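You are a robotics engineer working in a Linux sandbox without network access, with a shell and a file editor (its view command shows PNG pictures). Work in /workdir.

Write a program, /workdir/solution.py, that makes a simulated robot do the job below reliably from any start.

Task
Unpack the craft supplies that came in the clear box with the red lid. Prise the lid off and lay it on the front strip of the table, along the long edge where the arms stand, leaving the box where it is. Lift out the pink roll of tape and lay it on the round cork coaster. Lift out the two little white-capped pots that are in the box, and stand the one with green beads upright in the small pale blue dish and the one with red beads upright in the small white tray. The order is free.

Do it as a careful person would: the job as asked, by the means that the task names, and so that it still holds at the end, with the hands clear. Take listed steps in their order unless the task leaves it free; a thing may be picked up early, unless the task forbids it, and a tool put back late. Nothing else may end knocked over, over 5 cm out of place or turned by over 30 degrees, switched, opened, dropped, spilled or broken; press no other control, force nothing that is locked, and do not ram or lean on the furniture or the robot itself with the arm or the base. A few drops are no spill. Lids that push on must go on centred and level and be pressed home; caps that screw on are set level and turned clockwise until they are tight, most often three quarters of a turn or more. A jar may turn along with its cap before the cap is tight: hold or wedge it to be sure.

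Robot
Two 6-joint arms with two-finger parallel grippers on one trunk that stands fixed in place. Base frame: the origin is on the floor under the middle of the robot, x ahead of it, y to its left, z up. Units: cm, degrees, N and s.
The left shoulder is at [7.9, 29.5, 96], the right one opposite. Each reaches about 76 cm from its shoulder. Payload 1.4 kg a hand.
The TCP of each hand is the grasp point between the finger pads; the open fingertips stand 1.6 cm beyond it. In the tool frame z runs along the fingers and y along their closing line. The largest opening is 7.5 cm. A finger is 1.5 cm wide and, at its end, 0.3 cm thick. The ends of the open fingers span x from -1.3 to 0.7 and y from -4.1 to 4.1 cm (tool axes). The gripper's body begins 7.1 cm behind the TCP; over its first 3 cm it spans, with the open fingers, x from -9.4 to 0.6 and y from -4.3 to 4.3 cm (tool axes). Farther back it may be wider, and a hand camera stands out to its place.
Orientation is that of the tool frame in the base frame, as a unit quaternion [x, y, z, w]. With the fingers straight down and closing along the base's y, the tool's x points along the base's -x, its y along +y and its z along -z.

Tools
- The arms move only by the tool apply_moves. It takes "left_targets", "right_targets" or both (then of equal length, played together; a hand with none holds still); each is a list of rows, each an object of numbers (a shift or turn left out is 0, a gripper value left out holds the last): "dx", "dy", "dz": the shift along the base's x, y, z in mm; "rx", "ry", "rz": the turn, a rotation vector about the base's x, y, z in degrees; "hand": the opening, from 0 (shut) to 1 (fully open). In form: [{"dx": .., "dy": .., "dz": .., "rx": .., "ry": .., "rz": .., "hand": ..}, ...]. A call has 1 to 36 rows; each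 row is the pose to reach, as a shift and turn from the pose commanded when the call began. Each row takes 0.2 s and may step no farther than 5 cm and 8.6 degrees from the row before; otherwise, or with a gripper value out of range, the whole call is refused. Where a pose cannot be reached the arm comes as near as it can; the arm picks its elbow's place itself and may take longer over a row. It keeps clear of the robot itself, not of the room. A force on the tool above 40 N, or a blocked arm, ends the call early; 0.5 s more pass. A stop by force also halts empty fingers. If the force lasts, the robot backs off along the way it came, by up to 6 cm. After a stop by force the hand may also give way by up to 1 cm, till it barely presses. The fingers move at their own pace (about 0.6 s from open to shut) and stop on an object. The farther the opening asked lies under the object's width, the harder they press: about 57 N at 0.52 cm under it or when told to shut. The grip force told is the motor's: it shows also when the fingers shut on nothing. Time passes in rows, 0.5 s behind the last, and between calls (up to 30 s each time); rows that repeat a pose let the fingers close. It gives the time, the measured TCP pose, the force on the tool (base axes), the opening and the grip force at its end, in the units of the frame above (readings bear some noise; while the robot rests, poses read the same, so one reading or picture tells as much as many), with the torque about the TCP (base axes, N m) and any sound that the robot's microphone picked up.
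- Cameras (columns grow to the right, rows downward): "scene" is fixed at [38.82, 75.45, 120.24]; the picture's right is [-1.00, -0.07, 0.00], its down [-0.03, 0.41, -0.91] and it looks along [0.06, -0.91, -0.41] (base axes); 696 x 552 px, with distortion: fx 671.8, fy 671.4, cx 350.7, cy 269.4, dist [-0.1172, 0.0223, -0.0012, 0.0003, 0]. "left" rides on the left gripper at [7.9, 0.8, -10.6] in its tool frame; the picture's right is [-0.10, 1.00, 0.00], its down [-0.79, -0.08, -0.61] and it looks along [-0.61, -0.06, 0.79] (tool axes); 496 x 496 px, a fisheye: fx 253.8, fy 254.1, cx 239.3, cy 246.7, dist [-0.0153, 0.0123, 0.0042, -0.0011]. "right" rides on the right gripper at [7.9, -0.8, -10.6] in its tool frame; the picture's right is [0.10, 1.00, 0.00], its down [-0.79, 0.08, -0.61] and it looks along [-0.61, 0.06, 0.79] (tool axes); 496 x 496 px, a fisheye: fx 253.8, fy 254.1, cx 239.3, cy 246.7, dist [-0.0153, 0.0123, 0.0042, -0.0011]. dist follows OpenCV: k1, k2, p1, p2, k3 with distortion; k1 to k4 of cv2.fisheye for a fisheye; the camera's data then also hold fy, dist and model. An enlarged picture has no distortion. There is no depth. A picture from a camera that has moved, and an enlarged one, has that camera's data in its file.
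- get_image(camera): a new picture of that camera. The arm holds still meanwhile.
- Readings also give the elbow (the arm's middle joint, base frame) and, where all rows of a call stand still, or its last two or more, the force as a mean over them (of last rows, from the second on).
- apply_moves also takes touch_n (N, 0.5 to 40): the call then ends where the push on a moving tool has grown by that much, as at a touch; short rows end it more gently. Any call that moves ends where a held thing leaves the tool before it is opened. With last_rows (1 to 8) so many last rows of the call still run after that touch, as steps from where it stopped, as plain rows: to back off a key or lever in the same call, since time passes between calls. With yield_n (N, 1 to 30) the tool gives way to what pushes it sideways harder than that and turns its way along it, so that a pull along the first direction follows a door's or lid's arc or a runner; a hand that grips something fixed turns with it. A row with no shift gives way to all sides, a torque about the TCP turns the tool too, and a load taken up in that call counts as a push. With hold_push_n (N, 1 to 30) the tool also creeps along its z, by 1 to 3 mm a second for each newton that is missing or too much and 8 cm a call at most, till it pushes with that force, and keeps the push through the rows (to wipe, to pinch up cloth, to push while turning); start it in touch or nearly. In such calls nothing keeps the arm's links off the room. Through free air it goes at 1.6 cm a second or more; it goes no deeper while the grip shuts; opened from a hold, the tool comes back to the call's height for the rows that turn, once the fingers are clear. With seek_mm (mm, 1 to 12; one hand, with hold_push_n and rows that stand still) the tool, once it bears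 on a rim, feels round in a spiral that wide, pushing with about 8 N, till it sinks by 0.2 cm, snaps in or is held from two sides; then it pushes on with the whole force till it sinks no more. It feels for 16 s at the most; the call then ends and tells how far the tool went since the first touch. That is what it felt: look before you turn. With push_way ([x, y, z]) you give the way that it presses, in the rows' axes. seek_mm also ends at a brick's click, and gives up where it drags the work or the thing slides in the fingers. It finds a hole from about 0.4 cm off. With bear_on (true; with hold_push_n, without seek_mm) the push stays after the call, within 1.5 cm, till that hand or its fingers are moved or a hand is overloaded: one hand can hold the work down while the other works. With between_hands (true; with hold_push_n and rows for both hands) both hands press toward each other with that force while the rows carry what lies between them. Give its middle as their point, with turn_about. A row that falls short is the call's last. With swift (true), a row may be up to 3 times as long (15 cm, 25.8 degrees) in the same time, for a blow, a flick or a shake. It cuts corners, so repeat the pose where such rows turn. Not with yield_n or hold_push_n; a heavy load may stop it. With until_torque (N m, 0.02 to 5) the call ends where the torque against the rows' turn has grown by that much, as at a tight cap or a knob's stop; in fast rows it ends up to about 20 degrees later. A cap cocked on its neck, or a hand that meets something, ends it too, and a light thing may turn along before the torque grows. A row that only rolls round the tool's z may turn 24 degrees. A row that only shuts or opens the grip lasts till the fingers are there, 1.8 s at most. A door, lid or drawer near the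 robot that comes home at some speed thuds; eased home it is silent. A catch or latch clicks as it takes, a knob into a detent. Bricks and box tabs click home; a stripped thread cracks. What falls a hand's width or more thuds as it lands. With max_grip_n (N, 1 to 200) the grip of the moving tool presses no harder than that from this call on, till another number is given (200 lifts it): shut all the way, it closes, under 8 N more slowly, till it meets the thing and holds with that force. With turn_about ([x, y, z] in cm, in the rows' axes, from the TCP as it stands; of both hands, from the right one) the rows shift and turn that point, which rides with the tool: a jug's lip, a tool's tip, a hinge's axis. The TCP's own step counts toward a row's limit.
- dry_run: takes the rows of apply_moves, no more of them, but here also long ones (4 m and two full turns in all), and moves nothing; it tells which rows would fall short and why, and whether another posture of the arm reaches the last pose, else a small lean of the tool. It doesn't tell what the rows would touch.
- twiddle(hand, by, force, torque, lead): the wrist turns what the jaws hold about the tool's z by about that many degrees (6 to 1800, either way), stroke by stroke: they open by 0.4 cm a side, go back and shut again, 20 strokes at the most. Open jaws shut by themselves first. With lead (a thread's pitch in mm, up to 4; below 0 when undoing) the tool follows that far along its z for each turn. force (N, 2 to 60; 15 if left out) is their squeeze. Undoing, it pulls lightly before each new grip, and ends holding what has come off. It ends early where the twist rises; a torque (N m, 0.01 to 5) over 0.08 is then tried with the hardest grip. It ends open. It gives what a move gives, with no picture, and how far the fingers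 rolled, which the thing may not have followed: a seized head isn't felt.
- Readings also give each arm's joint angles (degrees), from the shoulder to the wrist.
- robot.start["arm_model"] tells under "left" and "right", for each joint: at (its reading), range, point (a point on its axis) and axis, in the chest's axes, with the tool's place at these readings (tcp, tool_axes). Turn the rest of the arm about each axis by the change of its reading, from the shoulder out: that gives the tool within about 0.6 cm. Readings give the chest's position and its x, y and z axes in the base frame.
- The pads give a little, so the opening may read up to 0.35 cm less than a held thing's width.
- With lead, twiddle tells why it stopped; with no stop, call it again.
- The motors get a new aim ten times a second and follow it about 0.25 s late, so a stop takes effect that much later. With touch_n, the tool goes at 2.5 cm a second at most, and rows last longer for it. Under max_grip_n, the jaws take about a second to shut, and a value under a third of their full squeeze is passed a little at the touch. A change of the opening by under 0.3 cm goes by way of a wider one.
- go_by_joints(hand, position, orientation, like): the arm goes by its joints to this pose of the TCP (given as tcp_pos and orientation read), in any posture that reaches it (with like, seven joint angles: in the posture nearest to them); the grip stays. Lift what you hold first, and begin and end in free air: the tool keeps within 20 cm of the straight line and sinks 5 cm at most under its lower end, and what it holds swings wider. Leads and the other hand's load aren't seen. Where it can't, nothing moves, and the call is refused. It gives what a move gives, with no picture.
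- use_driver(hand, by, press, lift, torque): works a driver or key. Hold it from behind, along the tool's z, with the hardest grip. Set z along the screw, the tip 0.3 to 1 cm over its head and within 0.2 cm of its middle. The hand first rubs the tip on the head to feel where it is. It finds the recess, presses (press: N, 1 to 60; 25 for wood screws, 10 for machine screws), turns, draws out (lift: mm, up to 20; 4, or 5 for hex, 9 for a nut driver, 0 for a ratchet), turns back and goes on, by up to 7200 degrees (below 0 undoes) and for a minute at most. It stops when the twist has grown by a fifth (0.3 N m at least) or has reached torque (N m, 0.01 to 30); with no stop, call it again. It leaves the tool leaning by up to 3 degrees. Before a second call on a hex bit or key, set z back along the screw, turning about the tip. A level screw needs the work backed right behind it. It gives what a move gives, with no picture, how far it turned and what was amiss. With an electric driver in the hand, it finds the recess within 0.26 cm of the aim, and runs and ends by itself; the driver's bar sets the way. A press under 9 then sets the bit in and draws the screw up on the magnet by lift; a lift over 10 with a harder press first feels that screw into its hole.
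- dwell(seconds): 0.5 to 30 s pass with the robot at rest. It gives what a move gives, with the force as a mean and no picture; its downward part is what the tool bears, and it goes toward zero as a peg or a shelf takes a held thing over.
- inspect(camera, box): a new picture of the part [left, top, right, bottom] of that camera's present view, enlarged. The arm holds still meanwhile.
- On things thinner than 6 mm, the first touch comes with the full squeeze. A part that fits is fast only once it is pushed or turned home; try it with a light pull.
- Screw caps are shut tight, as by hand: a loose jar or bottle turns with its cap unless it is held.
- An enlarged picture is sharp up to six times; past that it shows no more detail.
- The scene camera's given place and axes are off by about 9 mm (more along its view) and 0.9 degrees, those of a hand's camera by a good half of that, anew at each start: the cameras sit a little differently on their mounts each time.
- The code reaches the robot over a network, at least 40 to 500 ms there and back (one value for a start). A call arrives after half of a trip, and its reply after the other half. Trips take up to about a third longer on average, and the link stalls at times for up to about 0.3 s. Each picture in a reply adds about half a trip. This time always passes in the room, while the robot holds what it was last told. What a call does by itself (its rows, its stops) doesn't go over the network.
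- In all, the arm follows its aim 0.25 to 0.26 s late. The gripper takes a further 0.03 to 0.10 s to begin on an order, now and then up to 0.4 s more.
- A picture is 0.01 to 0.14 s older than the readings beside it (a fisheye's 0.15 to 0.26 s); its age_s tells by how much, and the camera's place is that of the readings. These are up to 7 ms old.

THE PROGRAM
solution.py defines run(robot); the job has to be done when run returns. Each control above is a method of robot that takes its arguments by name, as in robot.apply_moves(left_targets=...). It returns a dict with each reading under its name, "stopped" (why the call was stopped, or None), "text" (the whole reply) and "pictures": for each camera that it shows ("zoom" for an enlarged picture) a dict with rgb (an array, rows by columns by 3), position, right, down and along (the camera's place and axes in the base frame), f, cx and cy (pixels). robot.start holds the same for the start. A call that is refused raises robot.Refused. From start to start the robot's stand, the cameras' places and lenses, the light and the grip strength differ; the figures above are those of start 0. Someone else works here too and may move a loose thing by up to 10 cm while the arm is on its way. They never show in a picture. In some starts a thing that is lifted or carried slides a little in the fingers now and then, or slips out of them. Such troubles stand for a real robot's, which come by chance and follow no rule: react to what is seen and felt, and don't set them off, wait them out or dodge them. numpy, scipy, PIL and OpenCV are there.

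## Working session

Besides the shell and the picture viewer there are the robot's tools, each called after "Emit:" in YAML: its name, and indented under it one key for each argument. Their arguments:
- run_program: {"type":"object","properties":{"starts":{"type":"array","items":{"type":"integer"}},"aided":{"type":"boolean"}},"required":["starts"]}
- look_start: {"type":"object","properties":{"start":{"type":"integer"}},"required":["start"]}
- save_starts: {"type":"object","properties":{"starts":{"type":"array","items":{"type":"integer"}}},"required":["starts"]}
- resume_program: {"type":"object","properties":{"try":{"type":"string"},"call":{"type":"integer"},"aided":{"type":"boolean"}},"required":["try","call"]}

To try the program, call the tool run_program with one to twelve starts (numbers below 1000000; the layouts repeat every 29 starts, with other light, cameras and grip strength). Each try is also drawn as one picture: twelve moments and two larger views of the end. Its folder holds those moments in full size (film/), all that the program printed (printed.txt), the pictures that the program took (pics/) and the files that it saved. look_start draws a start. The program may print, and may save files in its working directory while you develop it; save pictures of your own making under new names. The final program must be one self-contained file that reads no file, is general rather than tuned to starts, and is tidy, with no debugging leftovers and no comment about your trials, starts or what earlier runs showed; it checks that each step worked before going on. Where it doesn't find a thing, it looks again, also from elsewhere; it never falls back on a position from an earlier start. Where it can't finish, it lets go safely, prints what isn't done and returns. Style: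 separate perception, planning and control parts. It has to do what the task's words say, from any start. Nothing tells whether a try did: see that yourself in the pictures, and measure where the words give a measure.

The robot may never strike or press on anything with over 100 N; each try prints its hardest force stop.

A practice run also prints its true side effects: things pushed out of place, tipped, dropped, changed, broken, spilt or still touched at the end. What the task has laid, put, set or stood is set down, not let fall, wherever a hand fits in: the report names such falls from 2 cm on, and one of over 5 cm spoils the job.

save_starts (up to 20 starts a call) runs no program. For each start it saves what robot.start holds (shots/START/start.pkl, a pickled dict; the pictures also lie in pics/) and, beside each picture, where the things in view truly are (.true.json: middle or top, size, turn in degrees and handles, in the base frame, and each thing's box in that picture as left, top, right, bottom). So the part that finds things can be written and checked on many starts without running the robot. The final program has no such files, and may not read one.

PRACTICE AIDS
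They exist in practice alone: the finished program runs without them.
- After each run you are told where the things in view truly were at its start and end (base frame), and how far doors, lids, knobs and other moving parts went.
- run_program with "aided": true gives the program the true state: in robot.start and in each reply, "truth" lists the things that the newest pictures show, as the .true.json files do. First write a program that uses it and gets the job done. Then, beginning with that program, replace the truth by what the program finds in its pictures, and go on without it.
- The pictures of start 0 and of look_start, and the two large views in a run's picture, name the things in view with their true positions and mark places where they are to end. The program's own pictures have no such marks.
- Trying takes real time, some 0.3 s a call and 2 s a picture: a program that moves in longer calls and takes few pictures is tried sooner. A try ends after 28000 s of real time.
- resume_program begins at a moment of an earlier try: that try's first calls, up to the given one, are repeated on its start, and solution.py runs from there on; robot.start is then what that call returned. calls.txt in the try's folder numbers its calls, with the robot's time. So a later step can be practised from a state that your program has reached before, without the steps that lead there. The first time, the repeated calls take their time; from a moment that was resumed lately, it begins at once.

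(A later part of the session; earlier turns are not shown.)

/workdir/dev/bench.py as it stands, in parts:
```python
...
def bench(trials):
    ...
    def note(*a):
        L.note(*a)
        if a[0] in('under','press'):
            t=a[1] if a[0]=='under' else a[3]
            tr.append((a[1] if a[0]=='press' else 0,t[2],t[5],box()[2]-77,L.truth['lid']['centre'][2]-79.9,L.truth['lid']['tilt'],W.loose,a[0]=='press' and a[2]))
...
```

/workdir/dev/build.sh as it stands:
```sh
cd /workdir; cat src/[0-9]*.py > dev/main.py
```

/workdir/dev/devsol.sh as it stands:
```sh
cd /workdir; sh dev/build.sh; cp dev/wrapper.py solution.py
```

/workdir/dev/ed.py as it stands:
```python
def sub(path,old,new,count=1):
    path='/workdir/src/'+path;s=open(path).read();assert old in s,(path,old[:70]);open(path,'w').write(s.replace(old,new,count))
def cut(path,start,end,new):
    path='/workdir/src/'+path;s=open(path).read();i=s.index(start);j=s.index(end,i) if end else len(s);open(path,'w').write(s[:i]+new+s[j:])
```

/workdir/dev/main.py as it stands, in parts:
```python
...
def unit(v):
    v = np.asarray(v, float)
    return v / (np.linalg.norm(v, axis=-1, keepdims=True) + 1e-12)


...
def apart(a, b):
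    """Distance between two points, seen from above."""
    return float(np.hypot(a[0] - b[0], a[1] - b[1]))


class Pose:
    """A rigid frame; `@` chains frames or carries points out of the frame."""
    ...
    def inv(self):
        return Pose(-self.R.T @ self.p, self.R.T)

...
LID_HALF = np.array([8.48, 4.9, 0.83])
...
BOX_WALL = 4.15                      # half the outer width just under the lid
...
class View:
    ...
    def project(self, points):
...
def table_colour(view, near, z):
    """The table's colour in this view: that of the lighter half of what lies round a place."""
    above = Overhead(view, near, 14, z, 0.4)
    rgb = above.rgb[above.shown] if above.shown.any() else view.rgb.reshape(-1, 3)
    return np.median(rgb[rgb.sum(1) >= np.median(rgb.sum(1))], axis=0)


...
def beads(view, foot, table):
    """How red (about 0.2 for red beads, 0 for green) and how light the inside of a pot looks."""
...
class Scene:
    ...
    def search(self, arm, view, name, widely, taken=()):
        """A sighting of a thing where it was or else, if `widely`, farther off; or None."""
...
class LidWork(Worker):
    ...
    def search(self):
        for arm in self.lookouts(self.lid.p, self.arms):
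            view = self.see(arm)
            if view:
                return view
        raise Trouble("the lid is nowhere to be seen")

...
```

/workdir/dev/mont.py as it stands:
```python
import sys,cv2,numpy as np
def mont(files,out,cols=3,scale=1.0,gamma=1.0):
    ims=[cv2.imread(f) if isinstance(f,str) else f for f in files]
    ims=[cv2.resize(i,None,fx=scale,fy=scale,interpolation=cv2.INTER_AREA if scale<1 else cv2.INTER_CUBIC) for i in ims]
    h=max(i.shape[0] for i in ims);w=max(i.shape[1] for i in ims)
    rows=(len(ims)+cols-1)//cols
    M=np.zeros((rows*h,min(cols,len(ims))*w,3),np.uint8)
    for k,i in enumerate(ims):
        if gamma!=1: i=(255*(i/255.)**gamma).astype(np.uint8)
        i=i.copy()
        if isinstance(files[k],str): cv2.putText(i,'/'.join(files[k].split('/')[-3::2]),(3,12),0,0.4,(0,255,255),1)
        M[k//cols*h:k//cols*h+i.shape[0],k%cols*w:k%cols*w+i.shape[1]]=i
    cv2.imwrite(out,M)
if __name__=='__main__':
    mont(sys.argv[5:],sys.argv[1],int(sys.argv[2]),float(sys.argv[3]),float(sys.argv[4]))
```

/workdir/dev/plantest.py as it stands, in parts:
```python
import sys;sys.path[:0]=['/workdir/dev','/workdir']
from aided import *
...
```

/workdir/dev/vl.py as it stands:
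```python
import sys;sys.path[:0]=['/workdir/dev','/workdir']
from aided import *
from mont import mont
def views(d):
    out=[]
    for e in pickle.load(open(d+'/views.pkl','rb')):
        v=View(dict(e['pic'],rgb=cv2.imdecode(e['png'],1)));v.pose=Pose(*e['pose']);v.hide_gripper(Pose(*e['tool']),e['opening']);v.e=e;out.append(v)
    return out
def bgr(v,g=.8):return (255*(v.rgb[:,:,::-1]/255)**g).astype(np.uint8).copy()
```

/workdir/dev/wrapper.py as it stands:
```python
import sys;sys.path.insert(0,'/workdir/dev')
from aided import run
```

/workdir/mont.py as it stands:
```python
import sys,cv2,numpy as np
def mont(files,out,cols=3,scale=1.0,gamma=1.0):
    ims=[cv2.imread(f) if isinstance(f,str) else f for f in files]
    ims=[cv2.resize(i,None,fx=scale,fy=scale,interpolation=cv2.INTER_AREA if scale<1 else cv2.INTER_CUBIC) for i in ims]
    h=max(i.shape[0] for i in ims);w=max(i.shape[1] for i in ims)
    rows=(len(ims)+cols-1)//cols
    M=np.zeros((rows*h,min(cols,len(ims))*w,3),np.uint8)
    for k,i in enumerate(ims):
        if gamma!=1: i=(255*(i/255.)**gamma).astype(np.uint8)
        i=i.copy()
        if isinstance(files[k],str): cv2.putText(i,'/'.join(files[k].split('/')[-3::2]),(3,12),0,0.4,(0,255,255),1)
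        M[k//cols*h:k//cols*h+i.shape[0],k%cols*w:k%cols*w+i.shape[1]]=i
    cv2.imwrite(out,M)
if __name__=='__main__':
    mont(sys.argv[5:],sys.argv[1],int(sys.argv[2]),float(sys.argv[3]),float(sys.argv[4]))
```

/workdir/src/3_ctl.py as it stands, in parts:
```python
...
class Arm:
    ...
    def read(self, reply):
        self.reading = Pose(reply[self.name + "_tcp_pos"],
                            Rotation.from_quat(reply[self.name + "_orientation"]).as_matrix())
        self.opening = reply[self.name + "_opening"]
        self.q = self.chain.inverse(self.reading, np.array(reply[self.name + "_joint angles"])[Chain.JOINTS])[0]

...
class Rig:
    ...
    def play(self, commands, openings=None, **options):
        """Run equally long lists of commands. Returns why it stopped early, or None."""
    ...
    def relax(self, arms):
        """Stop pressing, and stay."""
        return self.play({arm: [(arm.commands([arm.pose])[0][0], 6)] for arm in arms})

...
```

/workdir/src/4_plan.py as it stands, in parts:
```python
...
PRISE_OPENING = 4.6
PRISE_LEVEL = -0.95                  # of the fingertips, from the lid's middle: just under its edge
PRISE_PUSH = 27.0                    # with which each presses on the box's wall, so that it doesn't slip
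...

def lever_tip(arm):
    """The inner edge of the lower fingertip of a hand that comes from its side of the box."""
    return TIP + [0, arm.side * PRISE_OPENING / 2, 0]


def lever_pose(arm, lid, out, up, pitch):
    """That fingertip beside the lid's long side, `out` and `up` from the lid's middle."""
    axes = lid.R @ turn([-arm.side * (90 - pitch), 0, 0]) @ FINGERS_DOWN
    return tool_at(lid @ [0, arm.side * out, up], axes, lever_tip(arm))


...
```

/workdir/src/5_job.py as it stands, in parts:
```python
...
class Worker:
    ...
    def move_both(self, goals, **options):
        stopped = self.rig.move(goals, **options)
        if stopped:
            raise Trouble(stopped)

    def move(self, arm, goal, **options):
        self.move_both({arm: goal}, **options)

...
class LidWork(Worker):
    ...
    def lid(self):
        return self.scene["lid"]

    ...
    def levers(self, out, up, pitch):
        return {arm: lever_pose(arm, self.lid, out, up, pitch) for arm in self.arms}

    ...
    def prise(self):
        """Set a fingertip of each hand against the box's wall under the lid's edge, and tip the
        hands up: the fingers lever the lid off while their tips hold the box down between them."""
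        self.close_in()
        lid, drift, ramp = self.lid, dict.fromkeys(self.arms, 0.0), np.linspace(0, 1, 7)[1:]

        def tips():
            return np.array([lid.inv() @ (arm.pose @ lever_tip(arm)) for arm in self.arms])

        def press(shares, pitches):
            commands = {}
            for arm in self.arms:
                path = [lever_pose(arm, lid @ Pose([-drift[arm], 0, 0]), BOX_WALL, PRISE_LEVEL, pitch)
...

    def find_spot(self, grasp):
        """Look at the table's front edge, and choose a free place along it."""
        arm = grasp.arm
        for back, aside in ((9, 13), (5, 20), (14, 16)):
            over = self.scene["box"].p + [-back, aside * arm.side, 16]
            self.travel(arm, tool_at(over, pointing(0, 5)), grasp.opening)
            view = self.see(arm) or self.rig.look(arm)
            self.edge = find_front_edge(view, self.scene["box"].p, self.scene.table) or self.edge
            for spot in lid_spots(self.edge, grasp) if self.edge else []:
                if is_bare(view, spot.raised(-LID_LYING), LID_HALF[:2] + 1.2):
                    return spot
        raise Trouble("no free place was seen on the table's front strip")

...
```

```bash
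cd /workdir; for d in runs/041_start*; do echo == $d; cat $d/bench.txt; done
```

```text
== runs/041_start101
-0.7 4.1 0.7 POP 33/41 lift 0.0,0.0 lid [0.0 0.0 0.1 0.3] end 0.2 box [1.0 -0.3 0.0] [-1.3 -1.4][-1.0 -1.3] 
-0.45 4.7 0.7 POP 33/41 lift 0.2,0.0 lid [0.0 0.0 0.2 0.2] end 0.2 box [0.9 0.1 1.0] [-1.1 -1.1][-1.8 -1.1] 
-0.95 3.5 0.7 POP 33/41 lift 0.0,0.1 lid [0.0 0.0 0.0 0.1] end 0.2 box [0.5 -0.4 1.0] [-1.6 -1.3][-2.3 -1.1] 
-0.2 5.3 0.7 POP 33/41 lift 0.2,0.0 lid [0.0 0.0 0.2 0.3] end 0.2 box [0.7 -0.5 0.0] [-1.0 -0.9][-1.1 -1.1] 
-0.7 4.1 1.0 POP 25/41 lift 0.0,0.1 lid [0.0 0.0 0.2 0.2] end 0.2 box [0.5 -0.1 0.0] [-1.1 -1.4][-1.2 -1.9] stopped in row 5 (left hand): the arm was blo
-0.45 4.7 1.0 POP 25/41 lift 0.1,0.0 lid [0.0 0.2 0.3 0.2] end 0.2 box [0.6 -0.2 0.0] [-1.0 -1.0][-1.2 -1.3] stopped in row 5 (left hand): the arm was blo
-0.95 3.5 1.0 no  0/41 lift 0.0,0.0 lid [0.0 0.0 0.0 0.0] end 0.0 box [0.6 -0.1 0.0] [-1.4 -1.6][-1.4 -2.0] stopped in row 5 (left hand): the arm was blo
-0.2 5.3 1.0 POP 33/41 lift 0.4,0.1 lid [0.0 0.0 0.2 0.2] end 0.2 box [0.5 -0.2 0.0] [-0.7 -1.0][-1.1 -1.7] stopped in row 4 (left hand): the arm was blo
== runs/041_start105
-0.7 4.1 0.7 POP 17/41 lift 0.0,0.0 lid [0.0 0.2 0.3 0.5] end 0.2 box [0.4 0.0 0.0] [-0.8 -1.3][-0.7 -1.2] 
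-0.45 4.7 0.7 POP 25/41 lift 0.0,0.0 lid [0.0 0.2 0.2 0.5] end 0.2 box [0.7 -0.1 0.0] [-1.1 -0.9][-1.0 -0.8] 
-0.95 3.5 0.7 SNP 41/41 lift 0.0,0.0 lid [0.0 0.0 0.0 0.0] end 0.0 box [0.8 0.3 0.0] [-1.4 -1.5][-2.4 -1.7] stopped in row 6 (left hand): the arm was blo
-0.2 5.3 0.7 POP 17/41 lift 0.0,0.0 lid [0.1 0.2 0.4 0.6] end 0.2 box [0.7 0.0 0.0] [-0.8 -0.9][-0.7 -0.7] 
-0.7 4.1 1.0 no  0/41 lift 0.0,0.0 lid [0.0 0.0 0.0 0.2] end 0.2 box [0.6 0.0 -1.0] [-1.1 -1.3][-2.1 -1.5] stopped in row 5 (left hand): the arm was blo
-0.45 4.7 1.0 POP 33/41 lift 0.0,0.0 lid [0.2 0.2 0.3 0.2] end 0.2 box [0.8 -0.1 1.0] [-1.0 -1.1][-1.3 -1.3] stopped in row 5 (left hand): the arm was blo
-0.95 3.5 1.0 SNP 33/41 lift 0.0,0.0 lid [0.0 0.0 0.0 0.0] end 0.0 box [0.5 0.0 0.0] [-1.8 -1.3][-2.4 -1.6] stopped in row 5 (left hand): the arm was blo
-0.2 5.3 1.0 POP 33/41 lift 0.1,0.0 lid [0.0 0.0 0.1 0.2] end 0.2 box [0.3 -0.1 0.0] [-1.0 -1.1][-1.4 -1.5] stopped in row 4 (left hand): the arm was blo
== runs/041_start110
-0.7 4.1 0.7 POP 33/41 lift 0.1,0.0 lid [0.0 0.0 0.2 0.4] end 0.2 box [0.6 -0.3 1.0] [-1.1 -1.3][-0.9 -0.9] 
-0.45 4.7 0.7 POP 10/41 lift 0.0,0.0 lid [0.2 0.3 0.4 0.7] end 0.2 box [0.4 -0.3 0.0] [-0.8 -0.8][-0.6 -0.6] 
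-0.95 3.5 0.7 POP 33/41 lift 0.0,0.0 lid [0.0 0.0 0.2 0.4] end 0.2 box [0.7 -0.1 0.0] [-1.2 -1.2][-1.0 -0.9] 
-0.2 5.3 0.7 POP 25/41 lift 0.2,0.1 lid [0.0 0.2 0.3 0.5] end 0.2 box [0.6 -0.5 1.0] [-0.8 -0.9][-0.7 -0.9] 
-0.7 4.1 1.0 POP 25/41 lift 0.0,0.0 lid [0.0 0.2 0.3 0.5] end 0.2 box [0.3 -0.1 0.0] [-1.0 -1.1][-0.7 -0.9] 
-0.45 4.7 1.0 POP 25/41 lift 0.1,0.0 lid [0.0 0.2 0.3 0.4] end 0.2 box [0.4 -0.3 0.0] [-1.0 -0.9][-0.9 -0.9] 
-0.95 3.5 1.0 POP 33/41 lift 0.0,0.0 lid [0.0 0.0 0.0 0.3] end 0.2 box [0.5 -0.2 1.0] [-1.3 -1.3][-1.1 -1.1] 
-0.2 5.3 1.0 POP 25/41 lift 0.2,0.1 lid [0.1 0.2 0.4 0.6] end 0.2 box [0.5 -0.2 -1.0] [-0.8 -0.8][-0.7 -0.9] 
== runs/041_start113
-0.7 4.1 0.7 POP 10/41 lift 0.0,0.0 lid [0.1 0.2 0.3 0.5] end 0.2 box [0.4 0.1 0.0] [-1.1 -0.9][-1.0 -0.7] 
-0.45 4.7 0.7 POP 25/41 lift 0.2,0.2 lid [0.0 0.2 0.3 0.4] end 0.2 box [0.8 0.1 -1.0] [-1.0 -0.8][-1.1 -0.8] 
-0.95 3.5 0.7 POP 33/41 lift 0.0,0.0 lid [0.0 0.0 0.1 0.2] end 0.2 box [0.7 0.1 0.0] [-1.2 -1.3][-1.7 -1.0] 
-0.2 5.3 0.7 POP 17/41 lift 0.2,0.0 lid [0.0 0.2 0.3 0.5] end 0.2 box [0.5 -0.1 0.0] [-1.0 -0.8][-0.9 -0.7] 
-0.7 4.1 1.0 POP 25/41 lift 0.0,0.0 lid [0.0 0.2 0.3 0.5] end 0.2 box [0.7 0.1 1.0] [-1.0 -1.1][-0.9 -0.8] 
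-0.45 4.7 1.0 POP 17/41 lift 0.0,0.1 lid [0.0 0.2 0.3 0.2] end 0.2 box [0.6 -0.1 0.0] [-1.1 -1.0][-1.9 -1.2] stopped in row 6 (left hand): the arm was blo
-0.95 3.5 1.0 no  0/48 lift 0.0,0.0 lid [0.0 0.0 0.0 0.0 0.2] end 0.2 box [0.7 -0.2 0.0] [-1.2 -1.5][-1.6 -1.8] stopped in row 3 (left hand): the arm was blo
-0.2 5.3 1.0 no  0/41 lift 0.3,0.0 lid [0.2 0.2 0.2 0.2] end 0.2 box [0.7 -0.1 0.0] [-0.8 -1.2][-1.6 -1.7] stopped in row 6 (left hand): the arm was blo
```

```bash
cd /workdir; grep -E "press|under|TXT" runs/041_start113/notes.txt | tail -19 | sed "s/\('pop', 'snap', \)*//g; s/the commanded pose is now the measured one//" | cut -c1-200; echo; grep -E "press|under|TXT" runs/041_start105/notes.txt | sed -n '29,46p' | sed "s/\('pop', 'snap', \)*//g; s/the commanded pose is now the measured one//" | cut -c1-200
```

```text
288s v45 press 33.40 None [-0.23  3.61 -0.93 -0.08 -3.8  -0.66] ['pop']
290s v45 TXT stopped in row 6 (left hand): the arm was blocked (hand on something outside);  []
290s v45 press 41.20 stopped in row 6 (left hand): the arm was blocked (hand on something outside);  [ 0.02  4.37 -1.87 -0.17 -4.21 -1.25] ['pop']
308s v47 TXT None ['heard: snap']
330s v53 under [-0.02  4.37 -1.25 -0.05 -4.49 -1.47]
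332s v53 press 10 None [-0.36  3.64 -1.26 -0.36 -3.92 -1.41] ['pop', 'snap']
334s v53 press 17.80 None [-0.22  3.6  -1.17 -0.18 -3.82 -1.28] ['pop', 'snap']
336s v53 press 25.60 None [ 0.13  3.62 -1.1   0.07 -3.7  -1.2 ] ['pop', 'snap']
338s v53 press 33.40 None [ 0.14  3.6  -1.07  0.09 -3.63 -1.1 ] ['pop', 'snap']
340s v53 press 41.20 None [ 0.19  3.57 -1.21  0.14 -3.57 -1.31] ['pop', 'snap']
341s v53 TXT stopped in row 3 (left hand): the arm was blocked (hand on something outside);  []
341s v53 press 49.00 stopped in row 3 (left hand): the arm was blocked (hand on something outside);  [ 0.04  4.25 -1.62  0.07 -4.23 -1.77] ['pop', 'snap']
369s v59 under [ 0.01  4.41 -0.85 -0.33 -4.56 -1.23]
371s v59 press 10 None [-0.34  3.67 -1.27 -0.65 -3.89 -1.34] ['pop', 'snap']
373s v59 press 17.80 None [-0.25  3.67 -1.16 -0.54 -3.82 -1.23] ['pop', 'snap']
375s v59 press 25.60 None [-0.01  3.7  -1.14 -0.25 -3.69 -1.13] ['pop', 'snap']
378s v59 press 33.40 None [ 0.1   3.71 -1.08 -0.18 -3.59 -1.15] ['pop', 'snap']
379s v59 TXT stopped in row 6 (left hand): the arm was blocked (hand on something outside);  []
379s v59 press 41.20 stopped in row 6 (left hand): the arm was blocked (hand on something outside);  [ 0.04  4.39 -1.56 -0.4  -4.24 -1.67] ['pop', 'snap']

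209s v29 TXT None ['heard: snap']
234s v35 under [-0.22  4.44 -1.12 -0.13 -4.4  -1.26]
236s v35 press 10 None [-0.46  3.71 -1.12 -0.55 -3.59 -1.25] ['pop', 'snap']
238s v35 press 17.80 None [-0.42  3.64 -1.07 -0.46 -3.64 -1.15] ['pop', 'snap']
240s v35 press 25.60 None [-0.    3.66 -1.05  0.02 -3.53 -1.1 ] ['pop', 'snap']
243s v35 press 33.40 None [ 0.05  3.63 -1.16  0.06 -3.47 -1.08] ['pop', 'snap']
244s v35 TXT stopped in row 5 (left hand): the arm was blocked (hand on something outside);  []
244s v35 press 41.20 stopped in row 5 (left hand): the arm was blocked (hand on something outside);  [ 0.1   4.61 -2.14 -0.01 -3.86 -1.54] ['pop', 'snap']
276s v41 under [-0.36  4.47 -0.97 -0.25 -4.46 -1.05]
279s v41 press 10 None [-0.55  3.77 -0.97 -0.56 -3.62 -0.98] ['pop', 'snap']
281s v41 press 17.80 None [-0.4   3.67 -0.92 -0.41 -3.66 -0.96] ['pop', 'snap']
283s v41 press 25.60 None [-0.16  3.58 -0.92 -0.15 -3.68 -0.88] ['pop', 'snap']
285s v41 press 33.40 None [-0.11  3.61 -0.94 -0.07 -3.59 -0.85] ['pop']
287s v41 TXT stopped in row 5 (left hand): the arm was blocked (hand on something outside);  []
287s v41 press 41.20 stopped in row 5 (left hand): the arm was blocked (hand on something outside);  [-0.22  4.36 -1.26 -0.3  -4.26 -1.34] ['pop']
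306s v43 TXT None ['heard: snap']
335s v49 under [-0.26  4.47 -1.82  0.06 -4.35 -1.29]
337s v49 press 10 None [-0.66  3.71 -1.85 -0.25 -3.51 -1.21] ['pop', 'snap']
```

```bash
cd /workdir; cat > /tmp/e3.py <<'EOF'
import sys;sys.path.insert(0,'/workdir/dev')
from ed import *
cut('4_plan.py','PRISE_LEVEL = ','\n\ndef lever_tip','''PRISE_LEVEL = -0.5                   # of the fingertips, from the lid's middle: high enough to bear on its edge
PRISE_PUSH = 27.0                    # with which each presses on the box's wall, so that it doesn't slip
PRISE_WEIGHT = 4.6                   # with which each bears down, so that the box can't roll
''')
cut('5_job.py','''        lid, drift, ramp = self.lid''','''    def find_spot''','''        lid, ramp = self.lid, np.linspace(0, 1, 7)[1:, None]
        state, drift = np.array([10.0, 0.0]), np.zeros(2)        # the hands' pitch and their share of the forces

        def tips():
            return np.array([lid.inv() @ (arm.pose @ lever_tip(arm)) for arm in self.arms])

        def press(pitch, share):
            stages, commands = state + ramp * ([pitch, share] - state), {}
            for arm, shift in zip(self.arms, drift):
                path = [lever_pose(arm, lid @ Pose([-shift, 0, 0]), BOX_WALL, PRISE_LEVEL, p) for p, _ in stages]
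                forces = [lid.R @ [0, -arm.side * PRISE_PUSH * s, -PRISE_WEIGHT * s * s] for _, s in stages]
                commands[arm] = arm.commands(path, [(force, lever_tip(arm)) for force in forces])
            state[:] = pitch, share
            stopped = self.rig.play(commands)
            note("press", pitch, stopped, tips().ravel(), self.rig.sounds)
            return stopped

        try:
            self.move_both(self.levers(5.6, -1.5, state[0]), exact=True)
            self.move_both(self.levers(4.5, -1.5, state[0]), step=0.4, touching=True)
            self.move_both(self.levers(4.3, PRISE_LEVEL, state[0]), step=0.3, touching=True)
            note("under", tips().ravel())
            stopped, set_at = press(state[0], 1.0), tips()
            for pitch, share in ((18, 1.0), (26, 1.0), (34, 1.0), (41, 0.85), (48, 0.7)):
                slid, was_loose = tips() - set_at, self.loose
                if stopped or np.ptp(slid[:, 2]) > 1.3:
                    break
                drift += 0.7 * slid[:, 0]
                stopped = press(pitch, 0.7 if was_loose else share)
                if pitch > 40 and self.loose == was_loose:       # a lid that has just popped is raised a little more
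                    break
        finally:
            self.rig.relax(self.arms)
            for _ in range(3):
                if np.abs(tips()[:, 1]).min() < LID_HALF[1] + 0.7:
                    self.rig.move(self.levers(6.7, -0.9, state[0]), step=0.3, touching=True)
            self.move_both(self.levers(10, 8, 45))

''')
EOF
python /tmp/e3.py; sh dev/build.sh
cat > solution.py <<'EOF'
import sys;sys.path.insert(0,'/workdir/dev')
from bench import bench
run=bench([dict(level=l,weight=w) for e in range(3) for l,w in ((-.5,4.6),(-.3,4.6))])
EOF
```

```text
(no output)
```

Emit:
run_program:
  starts: [101,105,111,112]
  aided: true

```text
start 101: the program ran to its end; ended at 295 s after 195 calls; force stops 0; side effects: none; picture: runs/042_start101/film.png
truly, at the start (base frame, cm): food box middle [46.0, 2.0, 77.0], turned 0.0 degrees; roll of washi tape middle [41.5, 2.0, 75.1], turned -90.0 degrees; round cork coaster middle [58.0, -10.0, 74.2], turned -90.0 degrees; pot of green drills middle [46.2, 2.0, 76.6], turned -90.0 degrees; small glazed dish middle [60.2, 2.2, 74.8], turned -90.0 degrees; pot of red drills middle [50.8, 2.0, 76.6], turned -90.0 degrees; white drill tray middle [62.0, 13.5, 74.5], turned -96.0 degrees; lid middle [46.0, 2.0, 79.9], turned 0.0 degrees; pink drill pen middle [57.0, 12.5, 74.6], turned -87.0 degrees; multi-placer of the pink drill pen middle [57.3, 6.5, 74.4], turned -87.0 degrees; lid of the clear wax pot middle [59.8, 24.0, 75.4], turned -90.0 degrees; piece of pink wax middle [59.8, 24.0, 74.8], turned -40.0 degrees; clear wax pot middle [59.8, 24.0, 74.7], turned -90.0 degrees; blue drill pen middle [58.5, -30.0, 74.6], turned -102.0 degrees; lid of the clear wax pot middle [61.5, 28.5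, 75.4], turned -90.0 degrees; piece of pink wax middle [61.5, 28.5, 74.8], turned -65.0 degrees
truly, at the end (base frame, cm): food box middle [46.9, 0.2, 77.0], turned 2.0 degrees; roll of washi tape middle [42.4, 0.0, 75.1], turned -88.0 degrees; round cork coaster middle [58.0, -10.0, 74.2], turned -90.0 degrees; pot of green drills middle [47.1, 0.2, 76.6], turned -88.0 degrees; small glazed dish middle [60.2, 2.2, 74.8], turned -90.0 degrees; pot of red drills middle [51.7, 0.4, 76.6], turned -88.0 degrees; white drill tray middle [62.0, 13.5, 74.5], turned -96.0 degrees; lid middle [46.9, 0.2, 79.9], turned 2.0 degrees; multi-placer of the pink drill pen middle [57.3, 6.5, 74.4], turned -87.0 degrees; pink drill pen middle [57.0, 12.5, 74.6], turned -87.0 degrees; lid of the clear wax pot middle [59.8, 24.0, 75.4], turned -90.0 degrees; piece of pink wax middle [59.8, 24.0, 74.8], turned -40.0 degrees; clear wax pot middle [59.8, 24.0, 74.7], turned -90.0 degrees; lid of the clear wax pot middle [61.5, 28.5, 75.4], turned -90.0 degrees; blue drill pen middle [58.5, -30.0, 74.6], turned -102.0 degrees; piece of pink wax middle [61.5, 28.5, 74.8], turned -65.0 degrees

start 105: the program ran to its end; ended at 328 s after 197 calls; force stops 0; side effects: none; picture: runs/042_start105/film.png
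truly, at the start (base frame, cm): food box middle [46.0, 7.0, 77.0], turned 0.0 degrees; roll of washi tape middle [41.5, 7.0, 75.1], turned -90.0 degrees; round cork coaster middle [58.0, -5.0, 74.2], turned -90.0 degrees; pot of green drills middle [46.2, 7.0, 76.6], turned -90.0 degrees; small glazed dish middle [60.2, 7.2, 74.8], turned -90.0 degrees; pot of red drills middle [50.8, 7.0, 76.6], turned -90.0 degrees; white drill tray middle [62.0, 18.5, 74.5], turned -96.0 degrees; lid middle [46.0, 7.0, 79.9], turned 0.0 degrees; pink drill pen middle [57.0, 17.5, 74.6], turned -87.0 degrees; lid of the clear wax pot middle [59.8, 29.0, 75.4], turned -90.0 degrees; piece of pink wax middle [59.8, 29.0, 74.8], turned -40.0 degrees; clear wax pot middle [59.8, 29.0, 74.7], turned -90.0 degrees; lid of the clear wax pot middle [61.5, 33.5, 75.4], turned -90.0 degrees; piece of pink wax middle [61.5, 33.5, 74.8], turned -65.0 degrees; clear wax pot middle [61.5, 33.5, 74.7], turned -90.0 degrees; cream drawstring pouch middle [64.8, 42.8, 75.3]
truly, at the end (base frame, cm): food box middle [46.9, 6.3, 77.0], turned 1.0 degrees; roll of washi tape middle [42.4, 6.3, 75.1], turned -89.0 degrees; round cork coaster middle [58.0, -5.0, 74.2], turned -90.0 degrees; pot of green drills middle [47.1, 6.4, 76.6], turned -89.0 degrees; small glazed dish middle [60.2, 7.2, 74.8], turned -90.0 degrees; pot of red drills middle [51.7, 6.4, 76.6], turned -89.0 degrees; white drill tray middle [62.0, 18.5, 74.5], turned -96.0 degrees; lid middle [46.9, 6.3, 79.9], turned 1.0 degrees; pink drill pen middle [57.0, 17.5, 74.6], turned -87.0 degrees; lid of the clear wax pot middle [59.8, 29.0, 75.4], turned -90.0 degrees; piece of pink wax middle [59.8, 29.0, 74.8], turned -40.0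 degrees; clear wax pot middle [59.8, 29.0, 74.7], turned -90.0 degrees; lid of the clear wax pot middle [61.5, 33.5, 75.4], turned -90.0 degrees; piece of pink wax middle [61.5, 33.5, 74.8], turned -65.0 degrees; clear wax pot middle [61.5, 33.5, 74.7], turned -90.0 degrees; blue drill pen middle [58.5, -25.0, 74.6], turned -102.0 degrees

start 111: the program ran to its end; ended at 335 s after 202 calls; force stops 0; side effects: none; picture: runs/042_start111/film.png
truly, at the start (base frame, cm): food box middle [46.0, 7.0, 77.0], turned 0.0 degrees; roll of washi tape middle [41.5, 7.0, 75.1], turned -90.0 degrees; round cork coaster middle [58.0, -5.0, 74.2], turned -90.0 degrees; pot of green drills middle [46.2, 7.0, 76.6], turned -90.0 degrees; small glazed dish middle [60.2, 7.2, 74.8], turned -90.0 degrees; pot of red drills middle [50.8, 7.0, 76.6], turned -90.0 degrees; white drill tray middle [62.0, 18.5, 74.5], turned -96.0 degrees; lid middle [46.0, 7.0, 79.9], turned 0.0 degrees; pink drill pen middle [57.0, 17.5, 74.6], turned -87.0 degrees; lid of the clear wax pot middle [59.8, 29.0, 75.4], turned -90.0 degrees; blue drill pen middle [58.5, -25.0, 74.6], turned -102.0 degrees; piece of pink wax middle [59.8, 29.0, 74.8], turned -40.0 degrees; clear wax pot middle [59.8, 29.0, 74.7], turned -90.0 degrees
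truly, at the end (base frame, cm): food box middle [46.2, 6.8, 77.0], turned -1.0 degrees; roll of washi tape middle [41.7, 6.9, 75.1], turned -91.0 degrees; round cork coaster middle [58.0, -5.0, 74.2], turned -90.0 degrees; pot of green drills middle [46.4, 6.8, 76.6], turned -91.0 degrees; small glazed dish middle [60.2, 7.2, 74.8], turned -90.0 degrees; pot of red drills middle [51.0, 6.7, 76.6], turned -91.0 degrees; white drill tray middle [62.0, 18.5, 74.5], turned -96.0 degrees; lid middle [46.2, 6.8, 79.9], turned -1.0 degrees; pink drill pen middle [57.0, 17.5, 74.6], turned -87.0 degrees; lid of the clear wax pot middle [59.8, 29.0, 75.4], turned -90.0 degrees; piece of pink wax middle [59.8, 29.0, 74.8], turned -40.0 degrees; clear wax pot middle [59.8, 29.0, 74.7], turned -90.0 degrees; lid of the clear wax pot middle [61.5, 33.5, 75.4], turned -90.0 degrees; piece of pink wax middle [61.5, 33.5, 74.8], turned -65.0 degrees; clear wax pot middle [61.5, 33.5, 74.7], turned -90.0 degrees; blue drill pen middle [58.5, -25.0, 74.6], turned -102.0 degrees

start 112: the program ran to its end; ended at 286 s after 200 calls; force stops 0; side effects: none; picture: runs/042_start112/film.png
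truly, at the start (base frame, cm): food box middle [36.0, -3.0, 77.0], turned 0.0 degrees; roll of washi tape middle [31.5, -3.0, 75.1], turned -90.0 degrees; round cork coaster middle [48.0, -15.0, 74.2], turned -90.0 degrees; pot of green drills middle [36.2, -3.0, 76.6], turned -90.0 degrees; small glazed dish middle [50.2, -2.8, 74.8], turned -90.0 degrees; pot of red drills middle [40.8, -3.0, 76.6], turned -90.0 degrees; white drill tray middle [52.0, 8.5, 74.5], turned -96.0 degrees; lid middle [36.0, -3.0, 79.9], turned 0.0 degrees; pink drill pen middle [47.0, 7.5, 74.6], turned -87.0 degrees; lid of the clear wax pot middle [49.8, 19.0, 75.4], turned -90.0 degrees; piece of pink wax middle [49.8, 19.0, 74.8], turned -40.0 degrees; clear wax pot middle [49.8, 19.0, 74.7], turned -90.0 degrees; lid of the clear wax pot middle [51.5, 23.5, 75.4], turned -90.0 degrees; piece of pink wax middle [51.5, 23.5, 74.8], turned -65.0 degrees; clear wax pot middle [51.5, 23.5, 74.7], turned -90.0 degrees; blue drill pen middle [48.5, -35.0, 74.6], turned -102.0 degrees
truly, at the end (base frame, cm): food box middle [37.8, -3.2, 77.0], turned 2.0 degrees; roll of washi tape middle [33.3, -3.4, 75.1], turned -88.0 degrees; round cork coaster middle [48.0, -15.0, 74.2], turned -90.0 degrees; pot of green drills middle [38.1, -3.2, 76.6], turned -88.0 degrees; small glazed dish middle [50.2, -2.8, 74.8], turned -90.0 degrees; pot of red drills middle [42.7, -3.1, 76.6], turned -88.0 degrees; white drill tray middle [52.0, 8.5, 74.5], turned -96.0 degrees; lid middle [37.8, -3.2, 79.9], turned 2.0 degrees; multi-placer of the pink drill pen middle [47.3, 1.5, 74.4], turned -87.0 degrees; pink drill pen middle [47.0, 7.5, 74.6], turned -87.0 degrees; lid of the clear wax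 pot middle [49.8, 19.0, 75.4], turned -90.0 degrees; piece of pink wax middle [49.8, 19.0, 74.8], turned -40.0 degrees; clear wax pot middle [49.8, 19.0, 74.7], turned -90.0 degrees; lid of the clear wax pot middle [51.5, 23.5, 75.4], turned -90.0 degrees; piece of pink wax middle [51.5, 23.5, 74.8], turned -65.0 degrees; clear wax pot middle [51.5, 23.5, 74.7], turned -90.0 degrees
```

```bash
cd /workdir; for d in runs/042_start*; do echo == $d; cat $d/bench.txt; done
```

```text
== runs/042_start101
-0.5 4.6 POP 18/41 lift 0.0,0.0 lid [0.0 0.2 0.3 0.5] end 0.2 box [0.2 -0.4 0.0] [-1.1 -0.9][-0.9 -0.7] 
-0.3 4.6 POP 10/41 lift 0.1,0.0 lid [0.2 0.4 0.6 0.7] end 0.2 box [0.1 -0.3 1.0] [-0.9 -0.6][-0.7 -0.6] 
-0.5 4.6 POP 26/41 lift 0.0,0.0 lid [0.0 0.0 0.2 0.4] end 0.2 box [0.2 -0.2 1.0] [-1.2 -1.2][-0.9 -1.0] 
-0.3 4.6 POP 26/41 lift 0.1,0.1 lid [0.0 0.2 0.3 0.5] end 0.2 box [0.2 -0.3 0.0] [-0.9 -1.0][-0.9 -0.8] 
-0.5 4.6 POP 41/48 lift 0.2,0.0 lid [0.2 0.2 0.2 0.3 0.5] end 0.2 box [0.0 -0.3 1.0] [-1.2 -1.2][-1.1 -1.3] 
-0.3 4.6 POP 26/41 lift 0.1,0.0 lid [0.0 0.2 0.3 0.5] end 0.2 box [0.3 -0.3 0.0] [-1.0 -1.0][-0.8 -0.8] 
== runs/042_start105
-0.5 4.6 POP 18/41 lift 0.0,0.0 lid [0.0 0.2 0.3 0.5] end 0.2 box [0.1 -0.1 0.0] [-0.8 -1.1][-0.8 -0.9] 
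-0.3 4.6 POP 10/41 lift 0.1,0.0 lid [0.2 0.3 0.4 0.6] end 0.2 box [0.0 -0.1 0.0] [-0.6 -1.0][-0.6 -0.8] 
-0.5 4.6 POP 10/41 lift 0.0,0.0 lid [0.2 0.3 0.5 0.7] end 0.2 box [0.2 -0.1 0.0] [-0.9 -0.8][-0.8 -0.7] 
-0.3 4.6 POP 10/41 lift 0.0,0.0 lid [0.1 0.3 0.4 0.6] end 0.2 box [0.3 0.0 0.0] [-0.8 -1.0][-0.7 -0.8] 
-0.5 4.6 POP 18/41 lift 0.0,0.0 lid [0.1 0.2 0.4 0.6] end 0.2 box [0.3 -0.1 1.0] [-0.8 -0.9][-0.7 -0.7] 
-0.3 4.6 POP 10/41 lift 0.1,0.0 lid [0.2 0.3 0.5 0.7] end 0.2 box [0.1 0.1 1.0] [-0.7 -0.7][-0.7 -0.5] 
== runs/042_start111
-0.5 4.6 POP 26/41 lift 0.0,0.0 lid [0.0 0.2 0.3 0.4] end 0.2 box [0.1 0.0 0.0] [-1.1 -1.1][-1.0 -1.0] 
-0.3 4.6 POP 18/41 lift 0.0,0.0 lid [0.2 0.3 0.5 0.6] end 0.2 box [0.0 0.0 -1.0] [-1.0 -0.9][-0.8 -0.7] 
-0.5 4.6 POP 18/41 lift 0.0,0.0 lid [0.1 0.2 0.3 0.4] end 0.2 box [0.0 0.0 0.0] [-0.9 -1.4][-0.8 -1.2] 
-0.3 4.6 POP 10/41 lift 0.1,0.1 lid [0.2 0.3 0.5 0.7] end 0.2 box [0.0 0.0 0.0] [-0.9 -0.7][-0.8 -0.7] 
-0.5 4.6 POP 10/41 lift 0.1,0.0 lid [0.2 0.3 0.4 0.6] end 0.2 box [-0.1 -0.1 0.0] [-0.7 -1.0][-0.7 -0.8] 
-0.3 4.6 POP 10/41 lift 0.2,0.0 lid [0.2 0.3 0.5 0.7] end 0.2 box [0.2 -0.1 0.0] [-0.5 -1.0][-0.6 -0.8] 
== runs/042_start112
-0.5 4.6 POP 26/41 lift 0.2,0.0 lid [0.0 0.1 0.2 0.4] end 0.2 box [0.1 0.0 0.0] [-0.9 -0.9][-0.9 -0.8] 
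-0.3 4.6 POP 18/41 lift 0.3,0.1 lid [0.0 0.2 0.3 0.5] end 0.2 box [0.3 -0.1 1.0] [-0.9 -0.6][-0.9 -0.7] 
-0.5 4.6 POP 34/41 lift 0.4,0.3 lid [0.0 0.0 0.1 0.2] end 0.2 box [0.5 -0.2 0.0] [-0.9 -0.9][-1.0 -1.1] 
-0.3 4.6 POP 18/41 lift 0.1,0.0 lid [0.2 0.2 0.4 0.6] end 0.2 box [0.3 0.1 0.0] [-0.8 -0.8][-0.6 -0.6] 
-0.5 4.6 POP 18/41 lift 0.1,0.0 lid [0.2 0.2 0.4 0.6] end 0.2 box [0.3 0.0 0.0] [-1.0 -0.8][-0.7 -0.5] 
-0.3 4.6 POP 18/41 lift 0.2,0.1 lid [0.0 0.2 0.3 0.5] end 0.2 box [0.5 -0.1 0.0] [-0.8 -0.7][-0.8 -0.6] 
```

```bash
cd /workdir; sed -i 's/^PRISE_LEVEL = -0.5  /PRISE_LEVEL = -0.35 /; s/^PRISE_WEIGHT = 4.6/PRISE_WEIGHT = 4.7/' src/4_plan.py; grep -n "^PRISE" src/4_plan.py; sh dev/devsol.sh; cat > /tmp/c.py <<'EOF'
import sys;sys.path.insert(0,'/workdir/dev')
from vl import *
import glob
for d in sorted(glob.glob('runs/040_start1*')+glob.glob('runs/032_start10[1567]')):
    L=open(d+'/notes.txt').read().split('\n');V=views(d);out=[]
    for k,v in enumerate(V):
        e=v.e;ln=[l for l in L if ' v%d look'%k in l]
        if not ln or not re.search(r'gr(\d|inf)',ln[0]) or not re.search(r're(\d|inf)',ln[0]):continue
        nx=V[min(k+1,len(V)-1)].e['things']
        if 'green' not in nx:continue
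        P=sorted([nx[n][0] for n in POTS],key=lambda p:p[0])
        if apart(*P)>6:continue
        if 'after' in e: v.pose=Pose(*e['after'])@Pose(*e['tool']).inv()@v.pose
        c=table_colour(v,e['box'][0],e['table'])
        g,r=(beads(v,p,c)[0] for p in P)
        out.append('%.2f/%.2f(%d)'%(g,r,-np.degrees(np.arcsin(unit(P[1]+2*UP-v.eye)[2]))))
    print(d[5:],' '.join(out[:7]),[l.split()[-2:] for l in L if ' beads ' in l])
EOF
python /tmp/c.py
```

```text
35:PRISE_OPENING = 4.6
36:PRISE_LEVEL = -0.35                  # of the fingertips, from the lid's middle: high enough to bear on its edge
37:PRISE_PUSH = 27.0                    # with which each presses on the box's wall, so that it doesn't slip
38:PRISE_WEIGHT = 4.7                   # with which each bears down, so that the box can't roll
032_start101 0.13/0.05(55) [['red', '0.05'], ['green', '0.29'], ['the', 'dish']]
032_start105  [['the', 'coaster']]
032_start106 0.10/0.07(55) 0.06/0.04(44) [['red', '-0.01'], ['red', '0.26']]
032_start107 0.15/0.06(56) [['red', '-0.00'], ['red', '0.27']]
040_start101  [['the', 'coaster']]
040_start105 0.16/0.08(56) [['red', '-0.01'], ['red', '0.30']]
040_start110 0.04/0.07(55) 0.05/0.04(52) 0.07/0.06(46) [['red', '0.27'], ['green', '-0.12']]
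040_start111 0.13/0.05(55) [['red', '-0.00'], ['red', '0.27']]
040_start112 0.10/0.08(55) 0.04/0.14(46) [['red', '-0.07'], ['red', '0.22']]
040_start113 0.07/0.06(54) [['red', '-0.02'], ['red', '0.27']]
040_start114 0.11/0.08(55) [['red', '-0.01'], ['red', '0.24']]
040_start115 0.04/0.07(54) 0.04/0.07(58) 0.04/0.12(52) [['red', '0.26'], ['green', '-0.07']]
```

```bash
cd /workdir; cat > /tmp/c2.py <<'EOF'
import sys;sys.path.insert(0,'/workdir/dev')
from vl import *
ims=[]
for d in ['runs/040_start%d'%k for k in (105,111,113,115)]:
    L=open(d+'/notes.txt').read().split('\n');V=views(d);n=0
    for k,v in enumerate(V):
        ln=[l for l in L if ' v%d look'%k in l]
        if not ln or not re.search(r'(gr|re)(\d|inf)',ln[0]) or n>=3:continue
        n+=1;c=v.project(V[k+1].e['things']['green'][0]*.5+V[k+1].e['things']['red'][0]*.5+2*UP).astype(int)
        im=cv2.copyMakeBorder(bgr(v,.7),100,100,100,100,0)[c[1]+100-70:c[1]+100+70,c[0]+100-70:c[0]+100+70]
        ims.append(cv2.resize(im,(330,330),interpolation=cv2.INTER_CUBIC))
cv2.imwrite('/tmp/m.png',np.hstack([np.vstack(ims[i*3:i*3+3]) for i in range(4)]))
EOF
python /tmp/c2.py
```

```text
(no output)
```

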